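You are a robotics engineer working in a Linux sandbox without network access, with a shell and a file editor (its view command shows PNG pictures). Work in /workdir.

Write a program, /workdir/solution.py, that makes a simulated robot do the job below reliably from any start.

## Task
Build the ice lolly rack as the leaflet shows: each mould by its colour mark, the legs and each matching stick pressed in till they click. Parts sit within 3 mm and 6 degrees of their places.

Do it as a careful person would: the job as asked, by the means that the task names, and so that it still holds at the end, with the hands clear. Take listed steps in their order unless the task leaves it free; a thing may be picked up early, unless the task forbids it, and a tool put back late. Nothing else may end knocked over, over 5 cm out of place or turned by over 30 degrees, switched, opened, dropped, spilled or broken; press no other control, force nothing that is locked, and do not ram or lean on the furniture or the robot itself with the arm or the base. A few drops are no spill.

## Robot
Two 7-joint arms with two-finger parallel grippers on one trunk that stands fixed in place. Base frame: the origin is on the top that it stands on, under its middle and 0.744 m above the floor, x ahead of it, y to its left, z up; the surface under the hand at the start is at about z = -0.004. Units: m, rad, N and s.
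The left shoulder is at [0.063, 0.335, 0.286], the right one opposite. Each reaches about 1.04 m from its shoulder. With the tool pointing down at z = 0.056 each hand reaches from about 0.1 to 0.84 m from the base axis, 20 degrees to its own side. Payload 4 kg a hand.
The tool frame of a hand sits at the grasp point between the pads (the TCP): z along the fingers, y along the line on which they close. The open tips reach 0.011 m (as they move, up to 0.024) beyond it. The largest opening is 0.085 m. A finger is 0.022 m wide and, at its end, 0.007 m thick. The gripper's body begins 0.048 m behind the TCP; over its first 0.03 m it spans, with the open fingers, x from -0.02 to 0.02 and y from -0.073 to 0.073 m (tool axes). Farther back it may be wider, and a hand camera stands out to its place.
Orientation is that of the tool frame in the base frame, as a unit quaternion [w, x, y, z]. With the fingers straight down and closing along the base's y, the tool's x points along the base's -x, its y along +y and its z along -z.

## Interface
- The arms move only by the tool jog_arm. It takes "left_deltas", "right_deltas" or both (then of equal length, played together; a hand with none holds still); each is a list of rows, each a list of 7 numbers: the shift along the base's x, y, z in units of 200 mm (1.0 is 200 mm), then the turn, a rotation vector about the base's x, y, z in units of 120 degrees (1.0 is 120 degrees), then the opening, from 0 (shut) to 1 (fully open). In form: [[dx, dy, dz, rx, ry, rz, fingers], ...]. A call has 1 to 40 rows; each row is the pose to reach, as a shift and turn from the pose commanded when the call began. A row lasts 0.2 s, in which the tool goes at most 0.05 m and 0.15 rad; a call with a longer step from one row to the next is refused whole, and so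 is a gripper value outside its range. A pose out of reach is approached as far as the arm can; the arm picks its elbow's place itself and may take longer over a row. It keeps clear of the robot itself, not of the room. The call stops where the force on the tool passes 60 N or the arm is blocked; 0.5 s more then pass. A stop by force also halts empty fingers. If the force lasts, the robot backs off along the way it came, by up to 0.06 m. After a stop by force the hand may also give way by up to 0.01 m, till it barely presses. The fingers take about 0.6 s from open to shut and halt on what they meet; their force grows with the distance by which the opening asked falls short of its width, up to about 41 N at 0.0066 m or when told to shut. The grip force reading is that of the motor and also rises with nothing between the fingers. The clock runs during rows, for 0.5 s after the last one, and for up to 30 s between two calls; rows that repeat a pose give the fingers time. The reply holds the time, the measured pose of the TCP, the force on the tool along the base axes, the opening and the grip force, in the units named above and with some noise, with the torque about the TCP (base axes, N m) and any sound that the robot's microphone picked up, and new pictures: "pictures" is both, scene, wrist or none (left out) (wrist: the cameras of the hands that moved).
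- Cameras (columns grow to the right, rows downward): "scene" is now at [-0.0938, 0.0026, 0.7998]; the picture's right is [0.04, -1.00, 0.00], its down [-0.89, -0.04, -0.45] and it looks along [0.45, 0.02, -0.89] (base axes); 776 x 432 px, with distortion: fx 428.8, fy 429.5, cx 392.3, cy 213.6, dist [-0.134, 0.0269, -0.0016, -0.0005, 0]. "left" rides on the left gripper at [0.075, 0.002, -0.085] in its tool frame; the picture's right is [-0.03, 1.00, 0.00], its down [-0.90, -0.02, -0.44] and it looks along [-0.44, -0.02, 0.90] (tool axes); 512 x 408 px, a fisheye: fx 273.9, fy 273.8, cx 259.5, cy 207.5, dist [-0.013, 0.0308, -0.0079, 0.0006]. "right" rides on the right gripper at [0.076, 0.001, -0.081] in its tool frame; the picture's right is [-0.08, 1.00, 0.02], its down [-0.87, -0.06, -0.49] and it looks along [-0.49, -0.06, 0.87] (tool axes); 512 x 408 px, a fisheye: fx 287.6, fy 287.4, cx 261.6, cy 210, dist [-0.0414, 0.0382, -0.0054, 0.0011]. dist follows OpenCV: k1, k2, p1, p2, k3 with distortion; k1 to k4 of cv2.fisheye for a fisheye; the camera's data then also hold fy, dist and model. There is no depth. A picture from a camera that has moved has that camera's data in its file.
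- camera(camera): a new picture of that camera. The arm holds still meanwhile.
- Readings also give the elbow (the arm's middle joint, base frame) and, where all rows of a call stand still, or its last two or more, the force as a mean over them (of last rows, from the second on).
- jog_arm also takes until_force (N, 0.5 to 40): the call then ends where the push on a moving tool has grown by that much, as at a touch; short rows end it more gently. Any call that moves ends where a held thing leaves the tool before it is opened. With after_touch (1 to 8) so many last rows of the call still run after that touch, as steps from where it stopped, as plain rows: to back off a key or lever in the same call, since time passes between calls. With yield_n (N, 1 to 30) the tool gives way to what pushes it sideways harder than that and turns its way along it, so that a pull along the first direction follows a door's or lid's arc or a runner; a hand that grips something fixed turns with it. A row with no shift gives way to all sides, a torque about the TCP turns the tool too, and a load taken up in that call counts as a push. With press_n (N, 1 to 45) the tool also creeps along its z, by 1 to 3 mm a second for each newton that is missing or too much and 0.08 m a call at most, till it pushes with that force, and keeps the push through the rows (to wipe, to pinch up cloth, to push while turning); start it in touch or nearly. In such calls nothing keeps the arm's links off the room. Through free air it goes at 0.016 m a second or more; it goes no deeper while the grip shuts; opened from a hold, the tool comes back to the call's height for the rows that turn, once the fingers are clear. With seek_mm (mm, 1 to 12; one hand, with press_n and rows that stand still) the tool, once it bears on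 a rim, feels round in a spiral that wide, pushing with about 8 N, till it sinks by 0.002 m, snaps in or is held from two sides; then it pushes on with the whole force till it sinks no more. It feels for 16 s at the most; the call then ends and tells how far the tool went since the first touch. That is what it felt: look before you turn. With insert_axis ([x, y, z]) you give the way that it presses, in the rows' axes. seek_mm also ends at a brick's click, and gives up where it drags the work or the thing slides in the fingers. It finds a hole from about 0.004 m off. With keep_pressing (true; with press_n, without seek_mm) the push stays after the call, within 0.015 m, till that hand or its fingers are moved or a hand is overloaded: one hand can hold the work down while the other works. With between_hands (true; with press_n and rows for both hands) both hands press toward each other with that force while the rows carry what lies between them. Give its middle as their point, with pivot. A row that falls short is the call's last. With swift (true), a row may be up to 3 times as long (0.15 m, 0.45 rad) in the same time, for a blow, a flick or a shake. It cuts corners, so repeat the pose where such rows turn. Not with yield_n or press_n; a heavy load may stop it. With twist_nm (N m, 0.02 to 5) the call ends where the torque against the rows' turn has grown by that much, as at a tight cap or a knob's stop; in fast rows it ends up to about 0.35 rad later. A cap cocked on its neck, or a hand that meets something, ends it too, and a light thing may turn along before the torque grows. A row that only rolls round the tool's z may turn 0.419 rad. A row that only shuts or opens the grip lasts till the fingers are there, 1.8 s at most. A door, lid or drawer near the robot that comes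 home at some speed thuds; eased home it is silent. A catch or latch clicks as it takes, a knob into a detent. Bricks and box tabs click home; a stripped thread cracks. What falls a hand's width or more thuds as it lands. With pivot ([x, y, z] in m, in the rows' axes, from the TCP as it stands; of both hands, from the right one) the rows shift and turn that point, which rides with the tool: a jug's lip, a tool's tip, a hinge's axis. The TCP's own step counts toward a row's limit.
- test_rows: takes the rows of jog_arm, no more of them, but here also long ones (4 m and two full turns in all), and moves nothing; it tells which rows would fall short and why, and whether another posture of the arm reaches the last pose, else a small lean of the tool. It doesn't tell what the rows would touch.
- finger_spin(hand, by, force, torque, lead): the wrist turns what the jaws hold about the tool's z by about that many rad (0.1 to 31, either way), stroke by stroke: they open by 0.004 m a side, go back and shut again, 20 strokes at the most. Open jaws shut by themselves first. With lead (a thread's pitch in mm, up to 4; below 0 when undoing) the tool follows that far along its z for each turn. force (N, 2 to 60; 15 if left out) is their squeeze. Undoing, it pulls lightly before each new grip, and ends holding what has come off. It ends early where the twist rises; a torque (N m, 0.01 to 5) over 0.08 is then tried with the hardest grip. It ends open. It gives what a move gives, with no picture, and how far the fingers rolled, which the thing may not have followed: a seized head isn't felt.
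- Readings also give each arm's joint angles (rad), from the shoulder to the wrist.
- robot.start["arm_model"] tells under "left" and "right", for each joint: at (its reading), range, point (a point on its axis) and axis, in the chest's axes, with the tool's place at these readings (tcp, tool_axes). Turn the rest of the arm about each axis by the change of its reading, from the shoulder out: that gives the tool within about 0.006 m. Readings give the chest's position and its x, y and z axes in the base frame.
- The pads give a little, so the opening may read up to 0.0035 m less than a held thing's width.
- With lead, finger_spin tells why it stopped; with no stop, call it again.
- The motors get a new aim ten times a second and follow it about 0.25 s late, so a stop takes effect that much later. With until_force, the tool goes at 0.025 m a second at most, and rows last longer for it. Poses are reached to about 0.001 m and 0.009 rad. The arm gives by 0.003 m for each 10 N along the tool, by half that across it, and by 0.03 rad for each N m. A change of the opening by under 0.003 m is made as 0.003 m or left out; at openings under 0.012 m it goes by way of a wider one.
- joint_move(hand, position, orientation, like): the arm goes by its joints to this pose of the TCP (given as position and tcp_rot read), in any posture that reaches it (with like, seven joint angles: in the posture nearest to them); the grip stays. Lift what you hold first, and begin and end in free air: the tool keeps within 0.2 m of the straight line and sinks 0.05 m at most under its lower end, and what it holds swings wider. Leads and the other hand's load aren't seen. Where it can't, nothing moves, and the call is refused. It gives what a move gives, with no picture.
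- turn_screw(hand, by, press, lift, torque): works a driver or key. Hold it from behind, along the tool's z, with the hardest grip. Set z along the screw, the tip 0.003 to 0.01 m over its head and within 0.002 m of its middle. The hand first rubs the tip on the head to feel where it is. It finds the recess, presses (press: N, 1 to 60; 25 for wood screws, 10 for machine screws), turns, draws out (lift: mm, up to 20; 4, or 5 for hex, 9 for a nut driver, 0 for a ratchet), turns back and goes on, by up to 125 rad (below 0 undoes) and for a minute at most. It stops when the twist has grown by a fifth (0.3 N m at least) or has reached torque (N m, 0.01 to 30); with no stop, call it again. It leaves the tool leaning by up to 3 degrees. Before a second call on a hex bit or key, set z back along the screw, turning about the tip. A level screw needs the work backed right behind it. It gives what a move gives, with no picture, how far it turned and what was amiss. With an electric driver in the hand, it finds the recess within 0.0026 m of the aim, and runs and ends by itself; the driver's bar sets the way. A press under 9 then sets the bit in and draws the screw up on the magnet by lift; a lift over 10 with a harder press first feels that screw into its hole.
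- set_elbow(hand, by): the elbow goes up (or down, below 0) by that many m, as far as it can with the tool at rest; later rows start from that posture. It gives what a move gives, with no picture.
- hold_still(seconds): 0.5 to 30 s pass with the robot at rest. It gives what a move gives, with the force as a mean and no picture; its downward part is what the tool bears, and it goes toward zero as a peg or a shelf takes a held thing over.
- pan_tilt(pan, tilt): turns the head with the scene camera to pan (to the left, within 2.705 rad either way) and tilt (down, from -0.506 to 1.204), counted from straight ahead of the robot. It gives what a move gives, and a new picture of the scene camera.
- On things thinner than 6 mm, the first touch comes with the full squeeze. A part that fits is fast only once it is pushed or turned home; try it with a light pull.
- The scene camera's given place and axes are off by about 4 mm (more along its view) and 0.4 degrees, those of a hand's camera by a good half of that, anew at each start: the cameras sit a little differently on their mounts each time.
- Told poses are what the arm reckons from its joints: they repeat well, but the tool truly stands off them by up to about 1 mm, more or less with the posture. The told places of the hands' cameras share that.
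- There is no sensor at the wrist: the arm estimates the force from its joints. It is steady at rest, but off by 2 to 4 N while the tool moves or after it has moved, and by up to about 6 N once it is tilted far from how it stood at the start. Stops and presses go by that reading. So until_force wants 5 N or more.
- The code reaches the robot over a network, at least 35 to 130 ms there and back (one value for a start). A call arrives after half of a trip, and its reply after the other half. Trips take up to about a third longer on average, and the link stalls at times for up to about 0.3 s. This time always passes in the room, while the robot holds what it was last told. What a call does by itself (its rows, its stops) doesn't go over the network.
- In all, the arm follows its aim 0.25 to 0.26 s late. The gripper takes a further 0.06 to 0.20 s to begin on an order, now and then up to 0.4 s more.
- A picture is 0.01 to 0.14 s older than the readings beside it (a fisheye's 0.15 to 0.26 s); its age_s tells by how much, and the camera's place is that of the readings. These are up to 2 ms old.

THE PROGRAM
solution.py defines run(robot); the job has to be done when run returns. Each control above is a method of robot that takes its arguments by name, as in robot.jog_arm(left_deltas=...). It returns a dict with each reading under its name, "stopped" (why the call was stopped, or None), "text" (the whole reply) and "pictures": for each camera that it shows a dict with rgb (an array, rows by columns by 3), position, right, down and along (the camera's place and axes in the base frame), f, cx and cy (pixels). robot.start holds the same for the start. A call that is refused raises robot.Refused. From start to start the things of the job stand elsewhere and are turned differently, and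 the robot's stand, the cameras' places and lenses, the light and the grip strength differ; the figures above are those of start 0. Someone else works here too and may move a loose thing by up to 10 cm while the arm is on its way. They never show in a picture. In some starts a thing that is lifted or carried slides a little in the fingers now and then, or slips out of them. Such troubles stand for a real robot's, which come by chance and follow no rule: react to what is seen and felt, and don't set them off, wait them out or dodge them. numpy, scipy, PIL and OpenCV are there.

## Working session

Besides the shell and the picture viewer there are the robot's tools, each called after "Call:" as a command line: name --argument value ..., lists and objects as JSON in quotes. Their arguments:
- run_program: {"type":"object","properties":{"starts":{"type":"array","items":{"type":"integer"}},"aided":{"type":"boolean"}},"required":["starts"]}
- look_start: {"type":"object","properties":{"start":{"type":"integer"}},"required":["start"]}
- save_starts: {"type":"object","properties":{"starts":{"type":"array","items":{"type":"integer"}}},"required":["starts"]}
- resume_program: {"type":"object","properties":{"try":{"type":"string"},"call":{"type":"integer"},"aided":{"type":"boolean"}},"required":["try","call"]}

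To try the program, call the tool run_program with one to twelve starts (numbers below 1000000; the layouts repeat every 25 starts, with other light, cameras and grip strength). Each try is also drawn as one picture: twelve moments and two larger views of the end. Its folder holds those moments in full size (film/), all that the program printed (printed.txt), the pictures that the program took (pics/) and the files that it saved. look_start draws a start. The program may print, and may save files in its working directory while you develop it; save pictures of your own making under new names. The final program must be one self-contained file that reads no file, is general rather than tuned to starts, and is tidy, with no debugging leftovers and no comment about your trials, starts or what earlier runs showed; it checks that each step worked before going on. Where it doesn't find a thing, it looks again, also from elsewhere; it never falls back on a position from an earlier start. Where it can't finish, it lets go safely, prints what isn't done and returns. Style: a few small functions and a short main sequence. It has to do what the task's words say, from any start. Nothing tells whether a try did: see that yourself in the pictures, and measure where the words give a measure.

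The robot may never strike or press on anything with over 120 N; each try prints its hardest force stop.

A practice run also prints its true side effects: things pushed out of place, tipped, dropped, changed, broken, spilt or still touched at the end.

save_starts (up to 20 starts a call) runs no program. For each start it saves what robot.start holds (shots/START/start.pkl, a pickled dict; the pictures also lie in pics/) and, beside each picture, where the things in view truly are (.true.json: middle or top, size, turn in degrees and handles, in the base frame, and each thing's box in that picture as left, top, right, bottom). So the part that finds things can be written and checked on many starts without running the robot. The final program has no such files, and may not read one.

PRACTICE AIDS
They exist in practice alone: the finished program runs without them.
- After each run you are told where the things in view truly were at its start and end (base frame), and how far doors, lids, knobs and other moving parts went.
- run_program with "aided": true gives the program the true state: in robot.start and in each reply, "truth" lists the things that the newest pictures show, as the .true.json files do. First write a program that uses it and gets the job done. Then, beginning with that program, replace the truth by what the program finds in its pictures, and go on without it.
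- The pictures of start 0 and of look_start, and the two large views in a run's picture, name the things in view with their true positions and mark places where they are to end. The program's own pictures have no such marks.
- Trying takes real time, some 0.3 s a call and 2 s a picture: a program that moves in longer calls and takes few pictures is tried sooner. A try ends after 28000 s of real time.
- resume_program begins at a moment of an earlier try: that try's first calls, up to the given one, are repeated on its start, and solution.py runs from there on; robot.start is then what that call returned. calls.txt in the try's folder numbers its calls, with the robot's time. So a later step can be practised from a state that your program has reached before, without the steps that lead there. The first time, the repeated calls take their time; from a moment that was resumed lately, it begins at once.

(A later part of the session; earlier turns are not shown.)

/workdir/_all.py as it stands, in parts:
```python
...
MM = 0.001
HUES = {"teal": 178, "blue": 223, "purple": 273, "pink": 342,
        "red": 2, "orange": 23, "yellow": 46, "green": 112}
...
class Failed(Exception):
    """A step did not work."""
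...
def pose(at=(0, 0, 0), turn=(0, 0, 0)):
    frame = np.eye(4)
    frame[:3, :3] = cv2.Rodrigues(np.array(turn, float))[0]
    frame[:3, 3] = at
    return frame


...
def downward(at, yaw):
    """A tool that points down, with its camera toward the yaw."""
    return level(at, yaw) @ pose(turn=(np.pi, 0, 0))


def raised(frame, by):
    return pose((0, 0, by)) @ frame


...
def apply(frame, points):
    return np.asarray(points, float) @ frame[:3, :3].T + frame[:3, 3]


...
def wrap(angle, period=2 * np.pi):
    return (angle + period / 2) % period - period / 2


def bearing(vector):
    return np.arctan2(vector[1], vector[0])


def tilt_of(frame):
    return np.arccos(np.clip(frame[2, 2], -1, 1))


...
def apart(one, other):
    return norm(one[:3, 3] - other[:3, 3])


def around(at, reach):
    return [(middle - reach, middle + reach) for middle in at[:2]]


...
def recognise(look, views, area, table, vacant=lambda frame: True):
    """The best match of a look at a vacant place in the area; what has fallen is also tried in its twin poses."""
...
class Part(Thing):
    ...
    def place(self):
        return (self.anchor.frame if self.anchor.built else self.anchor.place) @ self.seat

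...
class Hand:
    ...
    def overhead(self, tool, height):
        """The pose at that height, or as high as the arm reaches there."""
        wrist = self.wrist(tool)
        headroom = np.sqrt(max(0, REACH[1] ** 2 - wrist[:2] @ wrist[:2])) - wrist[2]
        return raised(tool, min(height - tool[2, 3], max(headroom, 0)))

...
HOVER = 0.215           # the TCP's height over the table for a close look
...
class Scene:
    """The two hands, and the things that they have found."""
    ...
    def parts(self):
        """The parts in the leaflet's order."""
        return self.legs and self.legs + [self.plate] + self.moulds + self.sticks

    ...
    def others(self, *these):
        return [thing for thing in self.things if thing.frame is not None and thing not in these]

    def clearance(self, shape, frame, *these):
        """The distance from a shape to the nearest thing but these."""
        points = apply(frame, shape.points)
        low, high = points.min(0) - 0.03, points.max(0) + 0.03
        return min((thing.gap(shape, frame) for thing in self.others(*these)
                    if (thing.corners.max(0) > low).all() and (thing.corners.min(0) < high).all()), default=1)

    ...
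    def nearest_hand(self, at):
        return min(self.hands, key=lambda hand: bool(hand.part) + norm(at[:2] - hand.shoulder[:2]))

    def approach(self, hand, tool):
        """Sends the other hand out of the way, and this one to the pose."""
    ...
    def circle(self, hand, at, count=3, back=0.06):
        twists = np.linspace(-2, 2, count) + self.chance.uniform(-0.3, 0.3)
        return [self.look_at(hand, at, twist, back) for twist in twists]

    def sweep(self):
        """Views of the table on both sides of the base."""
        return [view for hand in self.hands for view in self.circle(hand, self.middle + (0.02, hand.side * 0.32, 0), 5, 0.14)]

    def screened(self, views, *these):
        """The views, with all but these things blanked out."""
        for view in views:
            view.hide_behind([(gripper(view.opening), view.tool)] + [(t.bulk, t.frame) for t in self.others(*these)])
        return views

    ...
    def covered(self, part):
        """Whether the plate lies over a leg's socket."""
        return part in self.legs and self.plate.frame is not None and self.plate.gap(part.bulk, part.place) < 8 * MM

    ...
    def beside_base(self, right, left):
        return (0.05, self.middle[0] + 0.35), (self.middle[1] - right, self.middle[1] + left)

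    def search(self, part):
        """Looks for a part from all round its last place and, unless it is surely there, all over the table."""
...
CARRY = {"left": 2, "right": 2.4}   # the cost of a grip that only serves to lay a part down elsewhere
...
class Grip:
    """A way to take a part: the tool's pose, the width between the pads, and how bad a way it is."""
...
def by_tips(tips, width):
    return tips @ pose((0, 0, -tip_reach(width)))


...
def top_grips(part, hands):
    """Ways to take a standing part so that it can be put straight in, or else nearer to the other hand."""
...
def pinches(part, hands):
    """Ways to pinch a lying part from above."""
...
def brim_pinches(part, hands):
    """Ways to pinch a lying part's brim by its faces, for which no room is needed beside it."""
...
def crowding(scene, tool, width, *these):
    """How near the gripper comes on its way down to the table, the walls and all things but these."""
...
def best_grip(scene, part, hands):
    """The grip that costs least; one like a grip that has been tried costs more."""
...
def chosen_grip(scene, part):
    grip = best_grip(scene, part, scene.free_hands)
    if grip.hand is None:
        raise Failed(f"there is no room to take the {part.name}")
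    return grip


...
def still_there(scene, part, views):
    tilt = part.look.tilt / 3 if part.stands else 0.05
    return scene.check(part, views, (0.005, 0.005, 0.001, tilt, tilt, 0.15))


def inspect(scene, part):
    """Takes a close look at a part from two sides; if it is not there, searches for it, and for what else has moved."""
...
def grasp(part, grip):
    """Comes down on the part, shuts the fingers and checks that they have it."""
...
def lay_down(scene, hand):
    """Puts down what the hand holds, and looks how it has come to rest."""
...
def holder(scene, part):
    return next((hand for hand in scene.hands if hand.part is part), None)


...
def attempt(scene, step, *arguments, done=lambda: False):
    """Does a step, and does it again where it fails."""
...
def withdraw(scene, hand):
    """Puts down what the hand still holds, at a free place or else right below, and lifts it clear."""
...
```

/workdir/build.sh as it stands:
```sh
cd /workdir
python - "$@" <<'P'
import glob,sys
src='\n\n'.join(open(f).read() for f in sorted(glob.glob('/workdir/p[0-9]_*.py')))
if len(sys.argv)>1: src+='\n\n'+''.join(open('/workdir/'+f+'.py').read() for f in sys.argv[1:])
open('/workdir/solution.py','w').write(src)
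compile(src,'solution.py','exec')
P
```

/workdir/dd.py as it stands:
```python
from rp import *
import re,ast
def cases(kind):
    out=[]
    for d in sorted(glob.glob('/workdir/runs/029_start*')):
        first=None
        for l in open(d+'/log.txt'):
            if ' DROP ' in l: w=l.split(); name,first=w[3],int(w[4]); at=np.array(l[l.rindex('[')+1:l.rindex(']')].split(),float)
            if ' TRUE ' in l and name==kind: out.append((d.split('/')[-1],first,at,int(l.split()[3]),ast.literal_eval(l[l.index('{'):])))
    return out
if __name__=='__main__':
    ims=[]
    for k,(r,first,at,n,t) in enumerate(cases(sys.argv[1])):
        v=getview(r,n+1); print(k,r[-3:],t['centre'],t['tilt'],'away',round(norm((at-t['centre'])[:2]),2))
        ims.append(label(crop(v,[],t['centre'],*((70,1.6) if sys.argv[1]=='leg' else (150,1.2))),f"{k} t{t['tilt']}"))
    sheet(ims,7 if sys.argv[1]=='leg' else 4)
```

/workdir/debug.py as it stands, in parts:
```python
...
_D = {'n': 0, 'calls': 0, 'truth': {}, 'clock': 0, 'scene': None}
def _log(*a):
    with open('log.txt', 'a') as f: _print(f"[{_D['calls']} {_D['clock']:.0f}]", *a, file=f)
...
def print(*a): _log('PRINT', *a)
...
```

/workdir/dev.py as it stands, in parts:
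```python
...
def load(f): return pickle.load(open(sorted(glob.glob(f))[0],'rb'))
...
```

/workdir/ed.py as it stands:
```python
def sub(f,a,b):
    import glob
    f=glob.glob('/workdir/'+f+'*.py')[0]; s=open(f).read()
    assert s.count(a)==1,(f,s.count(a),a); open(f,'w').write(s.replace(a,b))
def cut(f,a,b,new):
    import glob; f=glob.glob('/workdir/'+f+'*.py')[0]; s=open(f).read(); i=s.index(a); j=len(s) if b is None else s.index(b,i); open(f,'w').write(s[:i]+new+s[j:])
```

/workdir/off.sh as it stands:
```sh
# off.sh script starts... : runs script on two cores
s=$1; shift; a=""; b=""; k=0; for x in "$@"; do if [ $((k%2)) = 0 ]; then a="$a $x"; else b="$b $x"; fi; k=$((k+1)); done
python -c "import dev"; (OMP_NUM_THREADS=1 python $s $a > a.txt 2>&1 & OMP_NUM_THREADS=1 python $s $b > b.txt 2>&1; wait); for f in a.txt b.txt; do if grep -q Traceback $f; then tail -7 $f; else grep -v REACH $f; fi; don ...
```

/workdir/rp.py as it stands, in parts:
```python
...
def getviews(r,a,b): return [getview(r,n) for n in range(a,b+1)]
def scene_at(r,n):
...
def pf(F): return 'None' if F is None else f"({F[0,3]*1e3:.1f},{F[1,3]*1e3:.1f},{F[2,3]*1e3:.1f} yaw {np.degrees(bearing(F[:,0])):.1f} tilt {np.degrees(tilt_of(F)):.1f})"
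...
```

```bash
cd /workdir && grep -n -B6 -A3 "passes 60\|60 N\|force on the tool" runs/030_start500/log.txt | cut -c1-220 | head -30; cat > e13.py <<'E'
from ed import sub, cut
# search
cut('p5','    def find(self','    def find_pair','''    def likeliest(self, thing, views, area, may_have_fallen):
        """How surely a thing shows in the area (from 1 up it counts as seen), and where; not where its like is known to be."""
        def vacant(frame):
            return all(norm(apply(frame, thing.centre) - apply(other.frame, other.centre)) > 0.03
                       for other in self.others(thing) if other in self.parts and other.look.channel == thing.look.channel)

        look, views = thing.look, self.screened(views, thing)
        match, coloured = recognise(look, views, area, self.table, vacant), look.cue in HUES
        for fallen in thing.fallen if may_have_fallen and match.support < look.enough + 0.22 else ():
            rival = recognise(fallen, views, around(match.frame[:3, 3], 0.08) if coloured else area, self.table, vacant)
            if rival.support > (1.3 if coloured else 1) * match.support:
                look, match = fallen, rival
        return vacant(match.frame) * match.support / look.enough, match.frame

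    def find(self, thing, views, area, may_have_fallen=False):
        sureness, frame = self.likeliest(thing, views, area, may_have_fallen)
        thing.frame = frame if sureness >= 1 else None
        return sureness >= 1

''')
sub('p5','self.legs.sort(key=lambda leg: (self.covered(leg), leg.place[1, 3]))','self.legs = sorted(self.legs, key=lambda leg: (self.covered(leg), leg.place[1, 3]))')
cut('p5','    def search(self','    def find_rack','''    def search(self, part):
        """Looks for a part round its last place and, unless it is surely there, round the likeliest place on the table."""
        def look_round(at):
            views.extend(self.circle(self.nearest_hand(at), at))
            finds.extend((*self.likeliest(part, views[-3:], around(at, reach), True), reach) for reach in (0.04, 0.16))

        views, finds = [], []
        if part.frame is not None:
            look_round(part.frame[:3, 3])
        if all(sureness < 1.25 for sureness, _, _ in finds):
            look_round(self.likeliest(part, views + self.sweep(), self.beside_base(0.62, 0.8), True)[1][:3, 3])
        sureness, frame, _ = max(finds, key=lambda find: find[0] - find[2])
        if sureness < 1:
            raise Failed(f"the {part.name} is not to be seen")
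        part.frame = frame

    def refresh(self, part):
        """Looks over the table for where the other loose things are now; a leg that does not show has toppled."""
        views = self.sweep()
        for thing in self.others(part, *(hand.part for hand in self.hands)):
            last, topples = thing.frame, thing in self.legs
            if not (thing.built or self.find(thing, views, around(last[:3, 3], 0.12), topples) or topples):
                thing.frame = last

''')
# legs
sub('p3','''    brim: float = 0.0           # the thickness of one that stands up when it lies
''','''    brim: float = 0.0           # the thickness of one that stands up when it lies
    tabs: tuple = ()            # the bodies of it that can be pinched alone
''')
sub('p3','for z in (88, 92)])','for z in (88, 92, 107)])')
sub('p3','passing=(0.01, 0.018), clicks=True)','passing=(0.01, 0.018), tabs=(1, 2), clicks=True)')
cut('p6','def waists','        line = level','''def face_pinches(part, hands):
    """Ways to take a slab that stands or leans on any edge by its faces."""
    edges = [part.frame @ twin for twin in part.fallen[0].twins if part.bulk.angular and tilt_of(part.frame @ twin) < 1]
    for hand, edge, flip, pitch, along in product(hands, edges, (0, np.pi), np.arange(-3, 4) * 0.22, (0, -0.03, 0.03)):
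        tool = by_tips(edge @ pose((along, 0, -0.01), (0, pitch, 0)) @ downward((0, 0, 0), flip), part.width)
        yield Grip(hand, tool, part.width, np.pi - tilt_of(tool) + 10 * abs(along) + CARRY[hand.name], "carry")


def waists(part):
    """Level frames across a lying part, with its width there and a cost, where it would not slide out of a pinch."""
    whole, axis = apply(part.frame, part.bulk.samples[:, 0]), part.frame[:3, 2]
    pieces = [whole] + [whole[part.bulk.owner == tab] for tab in part.tabs]
    skews = (0, np.pi / 2) if part.bulk.angular else np.arange(-5, 7) * np.pi / 12
    for points, skew, along in product(pieces, skews, np.arange(-91, 50, 5) * MM):
''')
sub('p6','None if skew else along','None if skew or points is not whole else along')
sub('p6','''    grips = top_grips(part, hands) if part.stands else [*pinches(part, hands), *brim_pinches(part, hands)]
''','''    kinds = [top_grips] if part.stands else [pinches, brim_pinches, face_pinches]
    grips = [grip for kind in kinds for grip in kind(part, hands)]
''')
sub('p6','''def tightness(gap):''','''def backed_off(tool, by):
    """The tool that much higher, on the steepest way that lies in the plane of its pads."""
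    way = (0, 0, 1) - tool[:3, 1] * tool[2, 1]
    return pose(by * way / way[2]) @ tool


def tightness(gap):''')
sub('p6','scene.clearance(shape, raised(tool, by), *these)','scene.clearance(shape, backed_off(tool, by), *these)')
cut('p7','    inspect(scene, part)\n    grip = chosen','    grasp(part, grip)\n    if not part.stands','''    for hand in scene.hands:
        if hand.part and part is not scene.plate:
            lay_down(scene, hand)
    inspect(scene, part)
    grip = chosen_grip(scene, part)
    hand = grip.hand
    scene.approach(hand, backed_off(grip.tool, apart(grip.tool, hand.overhead(grip.tool, scene.table + HOVER))))
''')
sub('p7','''    if right.part:
        lay_down(scene, right)
''','')
sub('p7','''        if holder(scene, part):
            lay_down(scene, holder(scene, part))
        elif part.frame is not None and in_way''','''        if part.frame is not None and in_way''')
sub('p7','        if not still_there(scene, part, [right.look()]):','        if part not in scene.legs and not still_there(scene, part, [right.look()]):')
sub('p7','''    tool = hand.aim @ pose(turn=(0.35 * on_end, 0, 0))
''','''    tool = downward((0, 0, 0), bearing(hand.aim[:, 0])) @ pose(turn=(0.35, 0, 0)) if on_end else hand.aim
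''')
E
python e13.py; cat > t48.py <<'E'
from rp import *
C=pickle.load(open('legcases.pkl','rb'))
for k in map(int,sys.argv[1:]):
    if k>=len(C): continue
    r,n,i,at,t=C[k]
    if not t: continue
    sc=scene_at(r,n); leg=sc.things[i]; views=getviews(r,n,n+2)
    if os.path.exists(f'/tmp/f{k}.pkl') and not os.environ.get('NEW'): s,F=pickle.load(open(f'/tmp/f{k}.pkl','rb'))
    else:
        s,F,_=max([(*sc.likeliest(leg,views,around(at,q),True),q) for q in (.04,.16)],key=lambda f:f[0]-f[2]); pickle.dump((s,F),open(f'/tmp/f{k}.pkl','wb'))
    leg.frame=F; e=norm(apply(F,leg.centre)-t['centre'])*1e3
    if '523' in r: [l for l in sc.legs if l is not leg][0].frame=None
    for h in sc.hands: h.part=None
    t0=time.time(); g=best_grip(sc,leg,sc.hands)
    print(k,r[-3:],t['tilt'],f's{s:.2f} e{e:.0f}','NONE' if g.hand is None else f"{g.hand.name[0]} {g.purpose} t{np.degrees(tilt_of(g.tool)):.0f} w{g.width*1e3:.0f} c{g.cost:.1f} cr{crowding(sc, g.tool, g.width):.1f} {time.time()-t0:.0f}s",flush=True)
E
sh off.sh t48.py $(seq 0 36)
```

```text
1080-[2154 4871]   view 381 right (174.4,-90.4,210.8 yaw -37.7 tilt 179.9)
1081-[2154 4871]   fit inspect leg sup 0.66 seen 213 moved [-0.  -0.1 -0.3] [ 0.5 -0.4 -0.1] err [-0.5  0.7  0.3] dyaw -1.4 truetilt 90 age 0
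1082-[2154 4871]   grip leg right (217.3,-89.1,22.3 yaw -45.4 tilt 167.4) w 34.4 cost 5.34 crowd 0.01 out [0. 0.] 0 carry at [39. -1.  5.] 0.1s
1083-[2157 4882]    right {'until_force': 8} pos [0.2169, -0.0891, 0.04] F [-2.3, 1.4, 0.8] open 0.0444 heard None None
1084-[2158 4886]    right {'until_force': 6} pos [0.2174, -0.0887, 0.0223] F [-2.4, 1.1, -0.7] open 0.0444 heard None None
1085-[2158 4886]   feel left 0.4
1086:[2159 4888]    right {} pos [0.2177, -0.088, 0.0261] F [-1.8, 0.5, 3.5] open 0.0248 heard None the force on the tool passed its limit at 60 N (the readings are from after the stop)
1087:[2159 4888]    SHORT right want (217.3,-89.0,22.3 yaw -45.5 tilt 167.4) got (217.7,-88.0,26.1 yaw -45.5 tilt 167.5) [0.478, 0.618, -0.368, 2.396, -0.058, 0.15, -1.52] ["right joints allow a turn about the tool's z o
1088-[2159 4888]   grasped leg 0.0248 expected 0.0344
1089-[2160 4890]    right {'until_force': 10} pos [0.2171, -0.089, 0.0385] F [-2.3, -0.5, 0.2] open 0.0 heard None None
1090-[2160 4890] PRINT the leg slipped out of the fingers; trying again
2 500 90 s1.30 e1 l pass t180 w82 c3.3 cr0.9 0s
4 505 10 s1.01 e3 r seat t168 w6 c0.1 cr0.0 0s
6 505 90 s1.46 e1 l pass t180 w82 c3.4 cr0.9 0s
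8 506 0 s1.65 e1 l seat t180 w6 c0.2 cr0.0 0s
10 508 90 s1.49 e1 NONE
14 513 98 s1.60 e1 l pass t180 w77 c3.0 cr0.5 0s
18 515 0 s1.54 e1 l seat t161 w6 c0.6 cr0.0 0s
20 519 88 s1.69 e4 l carry t180 w18 c6.0 cr0.3 2s
22 520 81 s1.69 e5 l pass t180 w73 c3.1 cr0.4 0s
24 523 84 s0.88 e105 l carry t144 w6 c3.0 cr0.0 0s
26 524 0 s1.24 e1 r seat t180 w6 c1.5 cr0.0 0s
28 402 101 s1.51 e1 l carry t180 w81 c3.9 cr0.8 0s
30 405 103 s1.22 e3 l pass t180 w82 c3.4 cr1.0 0s
32 409 75 s1.62 e1 l carry t142 w17 c4.3 cr0.0 0s
34 412 90 s1.54 e1 l carry t180 w6 c2.0 cr0.0 0s
36 308 12 s1.48 e1 l seat t167 w6 c0.1 cr0.0 0s
1 500 90 s1.24 e1 l pass t180 w82 c3.3 cr0.9 0s
3 502 0 s1.32 e1 r seat t180 w6 c0.1 cr0.0 0s
5 505 86 s1.69 e1 l pass t167 w82 c5.0 cr1.5 1s
9 508 0 s1.58 e0 r seat t180 w6 c0.2 cr0.0 0s
11 511 90 s1.34 e1 l pass t180 w73 c3.0 cr0.3 0s
13 511 90 s1.62 e0 l pass t180 w73 c3.1 cr0.3 0s
15 513 92 s1.76 e1 l carry t180 w16 c4.7 cr0.4 0s
17 515 90 s1.57 e2 l pass t180 w72 c3.1 cr0.3 0s
19 515 0 s1.52 e0 l seat t180 w6 c0.2 cr0.0 0s
21 520 0 s1.36 e2 r seat t161 w6 c0.4 cr0.0 0s
25 524 0 s1.55 e1 l seat t180 w6 c0.2 cr0.0 0s
27 402 90 s1.23 e1 l carry t180 w6 c2.1 cr0.0 0s
29 403 0 s1.74 e1 r seat t180 w6 c0.2 cr0.0 0s
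31 407 74 s1.50 e2 l carry t155 w15 c5.5 cr0.7 2s
33 411 0 s1.37 e1 l seat t180 w6 c0.2 cr0.0 0s
35 416 75 s1.43 e0 l pass t167 w6 c1.3 cr0.0 0s
```

```bash
cd /workdir && cat > e14.py <<'E'
from ed import sub, cut
cut('p5','    def refresh','    def find_rack','''    def refresh(self, part, views):
        """Finds where the other loose things are now; a leg that does not show standing has toppled."""
        for thing in self.others(part, *(hand.part for hand in self.hands)):
            last = thing.frame
            if not (thing.built or self.find(thing, views, around(last[:3, 3], 0.12)) or thing in self.legs):
                thing.frame = last

''')
sub('p5','''            look_round(self.likeliest(part, views + self.sweep(), self.beside_base''','''            views += self.sweep()
            self.refresh(part, views)
            look_round(self.likeliest(part, views, self.beside_base''')
sub('p7','scene.refresh(part)','scene.refresh(part, scene.sweep())')
cut('p6','    for hand, edge, flip, pitch, along','def waists','''    spots = list(product((0, -0.03, 0.03), [0], (-0.012, -0.005)))
    turns = list(product((0, -0.25, 0.25), np.arange(-3, 4) * 0.22, [0]))
    for hand, edge, spot, turn, flip in product(hands, edges, spots, turns, (0, np.pi)):
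        tool = by_tips(edge @ pose(spot, turn) @ downward((0, 0, 0), flip), part.width)
        cost = np.pi - tilt_of(tool) + 2 * abs(turn[0]) + 10 * abs(spot[0]) + 120 * (0.012 + spot[2])
        yield Grip(hand, tool, part.width, cost + CARRY[hand.name], "carry")


''')
E
python e14.py; python t48.py 10 27 34; cat > t49.py <<'E'
from rp import *
r='030_start523'; sc=scene_at(r,22); leg=max(sc.legs,key=lambda l:l.frame[2,3]); views=getviews(r,22,34)
t0=time.time(); sc.refresh(leg,views); print([pf(l.frame) for l in sc.legs],time.time()-t0)
s,F=sc.likeliest(leg,views,sc.beside_base(.62,.8),True); print(s,pf(F),apply(F,leg.centre)); leg.frame=F
g=best_grip(sc,leg,sc.hands); print('NONE' if g.hand is None else f"{g.hand.name[0]} {g.purpose} t{np.degrees(tilt_of(g.tool)):.0f} w{g.width*1e3:.0f} c{g.cost:.1f} cr{crowding(sc, g.tool, g.width):.1f}")
E
python t49.py
```

```text
10 508 90 s1.49 e1 l carry t167 w6 c7.0 cr0.7 2s
27 402 90 s1.23 e1 l carry t180 w6 c2.1 cr0.0 0s
34 412 90 s1.54 e1 l carry t180 w6 c2.0 cr0.0 0s
['None', '(270.1,24.4,303.8 yaw 129.4 tilt 0.5)'] 21.475002765655518
1.5762353278668932 (208.6,261.5,17.0 yaw -121.9 tilt 95.5) [0.2402 0.2415 0.0205]
r carry t180 w16 c5.1 cr0.5
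```

```bash
cd /workdir && cat > e15.py <<'E'
from ed import sub, cut
sub('p6','''    kinds = [top_grips] if part.stands else [pinches, brim_pinches, face_pinches]
''','''    kinds = [top_grips, face_pinches] if part.stands else [pinches, brim_pinches, face_pinches]
''')
sub('p6','''        yield Grip(hand, tool, part.width, cost + CARRY[hand.name], "carry")


def waists''','''        yield Grip(hand, tool, part.width, cost + (3 if part.stands else 1) * CARRY[hand.name], "carry")


def waists''')
E
python e15.py; python dd.py plate; cat > t50.py <<'E'
from dd import *
C=cases('plate')
for k in map(int,sys.argv[1:]):
    if k>=len(C): continue
    r,first,at,n,t=C[k]; sc=scene_at(r,first); p=sc.plate; views=getviews(r,first,first+2); t0=time.time()
    s,F,_=max([(*sc.likeliest(p,views,around(at,q),True),q) for q in (.04,.16)],key=lambda f:f[0]-f[2])
    p.frame=F; e=norm(apply(F,p.centre)-t['centre'])*1e3; g=best_grip(sc,p,sc.hands)
    print(k,r[-3:],t['tilt'],f's{s:.2f} e{e:.0f} dyaw {wrap(np.degrees(bearing(F[:,0]))-t.get("turn",t.get("yaw")),360):.0f}','NONE' if g.hand is None else f"{g.hand.name[0]} {g.purpose} t{np.degrees(tilt_of(g.tool)):.0f} c{g.cost:.1f} {time.time()-t0:.0f}s",flush=True)
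E
sh off.sh t50.py $(seq 0 11)
```

```text
0 401 [0.291, 0.036, 0.022] 5 away 0.03
1 402 [0.441, -0.203, 0.013] 174 away 0.1
2 403 [0.26, 0.077, 0.021] 5 away 0.06
3 405 [0.295, -0.28, 0.033] 14 away 0.01
4 407 [0.289, -0.015, 0.028] 6 away 0.02
5 409 [0.248, 0.026, 0.027] 6 away 0.03
6 410 [0.351, -0.219, 0.02] 4 away 0.01
7 411 [0.244, -0.047, 0.061] 25 away 0.03
8 412 [0.192, -0.109, 0.061] 25 away 0.03
9 416 [0.201, -0.018, 0.017] 3 away 0.06
10 418 [0.283, -0.062, 0.032] 15 away 0.05
11 421 [0.306, -0.265, 0.023] 6 away 0.04
0 401 5 s2.09 e1 dyaw -0 r seat t175 c0.4 1s
2 403 5 s2.05 e2 dyaw -1 r seat t175 c0.3 8s
4 407 6 s1.92 e2 dyaw -0 l seat t174 c0.8 1s
6 410 4 s1.30 e3 dyaw -1 l seat t176 c0.3 20s
8 412 25 s1.86 e2 dyaw 0 l seat t155 c1.1 21s
10 418 15 s1.79 e1 dyaw -0 r seat t165 c0.4 1s
1 402 174 s1.43 e19 dyaw -0 r seat t174 c0.4 19s
3 405 14 s1.41 e4 dyaw 0 l seat t166 c0.6 22s
5 409 6 s2.07 e1 dyaw -0 l seat t174 c0.8 1s
7 411 25 s2.03 e2 dyaw 0 r seat t158 c0.4 20s
9 416 3 s2.14 e1 dyaw 0 r seat t177 c0.3 7s
11 421 6 s1.91 e3 dyaw 0 l seat t174 c0.5 1s
```

View /workdir/v/m.png

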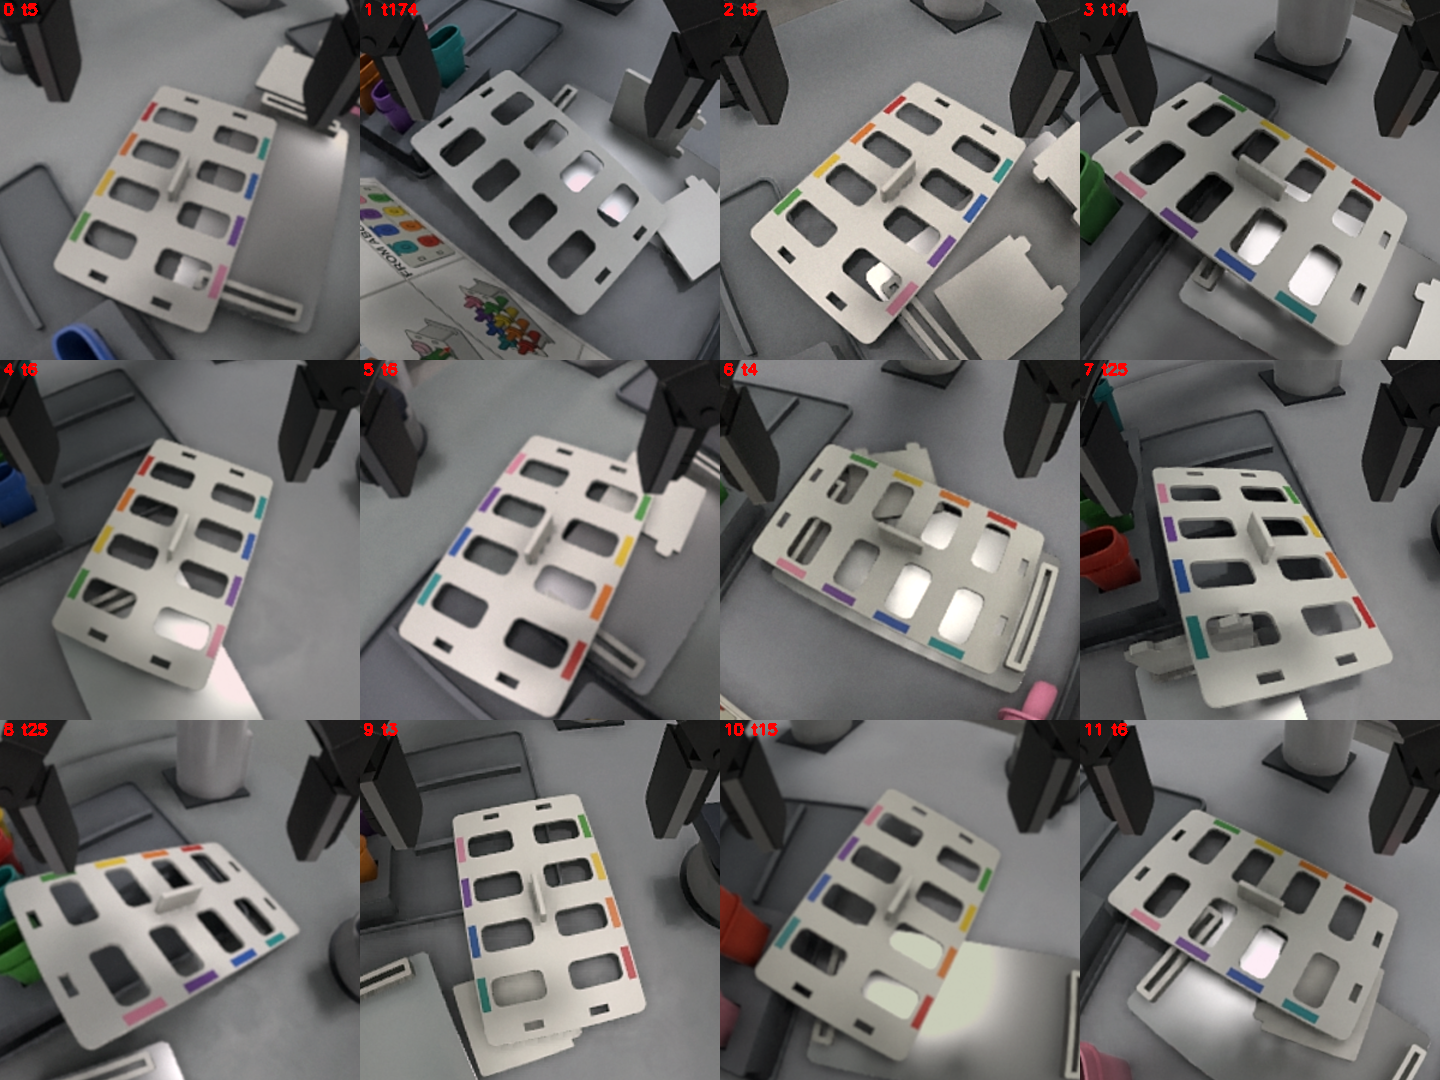

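```bash
cd /workdir && cat > xa.py <<'E'
_DELAY = (1.0, 14)
TRIES = 5
def _victims(sc, rng):
    return [sc.legs[rng.integers(2)]] + [sc.plate] * int(rng.integers(2)) + [sc.moulds[k] for k in rng.choice(8, 2, replace=False)] + [sc.sticks[k] for k in rng.choice(4, 2, replace=False)]
def _run(robot):
    scene = Scene(robot)
    attempt(scene, Scene.survey)
    for part in scene.parts[:15]:
        if not part.anchor.built or _D['calls'] > 1500: continue
        try:
            if not scene.plate.built: attempt(scene, make_room, part)
            attempt(scene, build_in, part, done=lambda: part.built or _D['calls'] > 1500)
        except (Failed, robot.Refused) as trouble:
            print('stopped', part.name, trouble)
            for hand in scene.hands: withdraw(scene, hand)
            if not scene.plate.built: break
    _log('MISSING', [p.name for p in scene.parts[:15] if not p.built])
E
sh build.sh debug xf xa && python -c "import solution" && cp p?_*.py bak/
```

```text
(no output)
```

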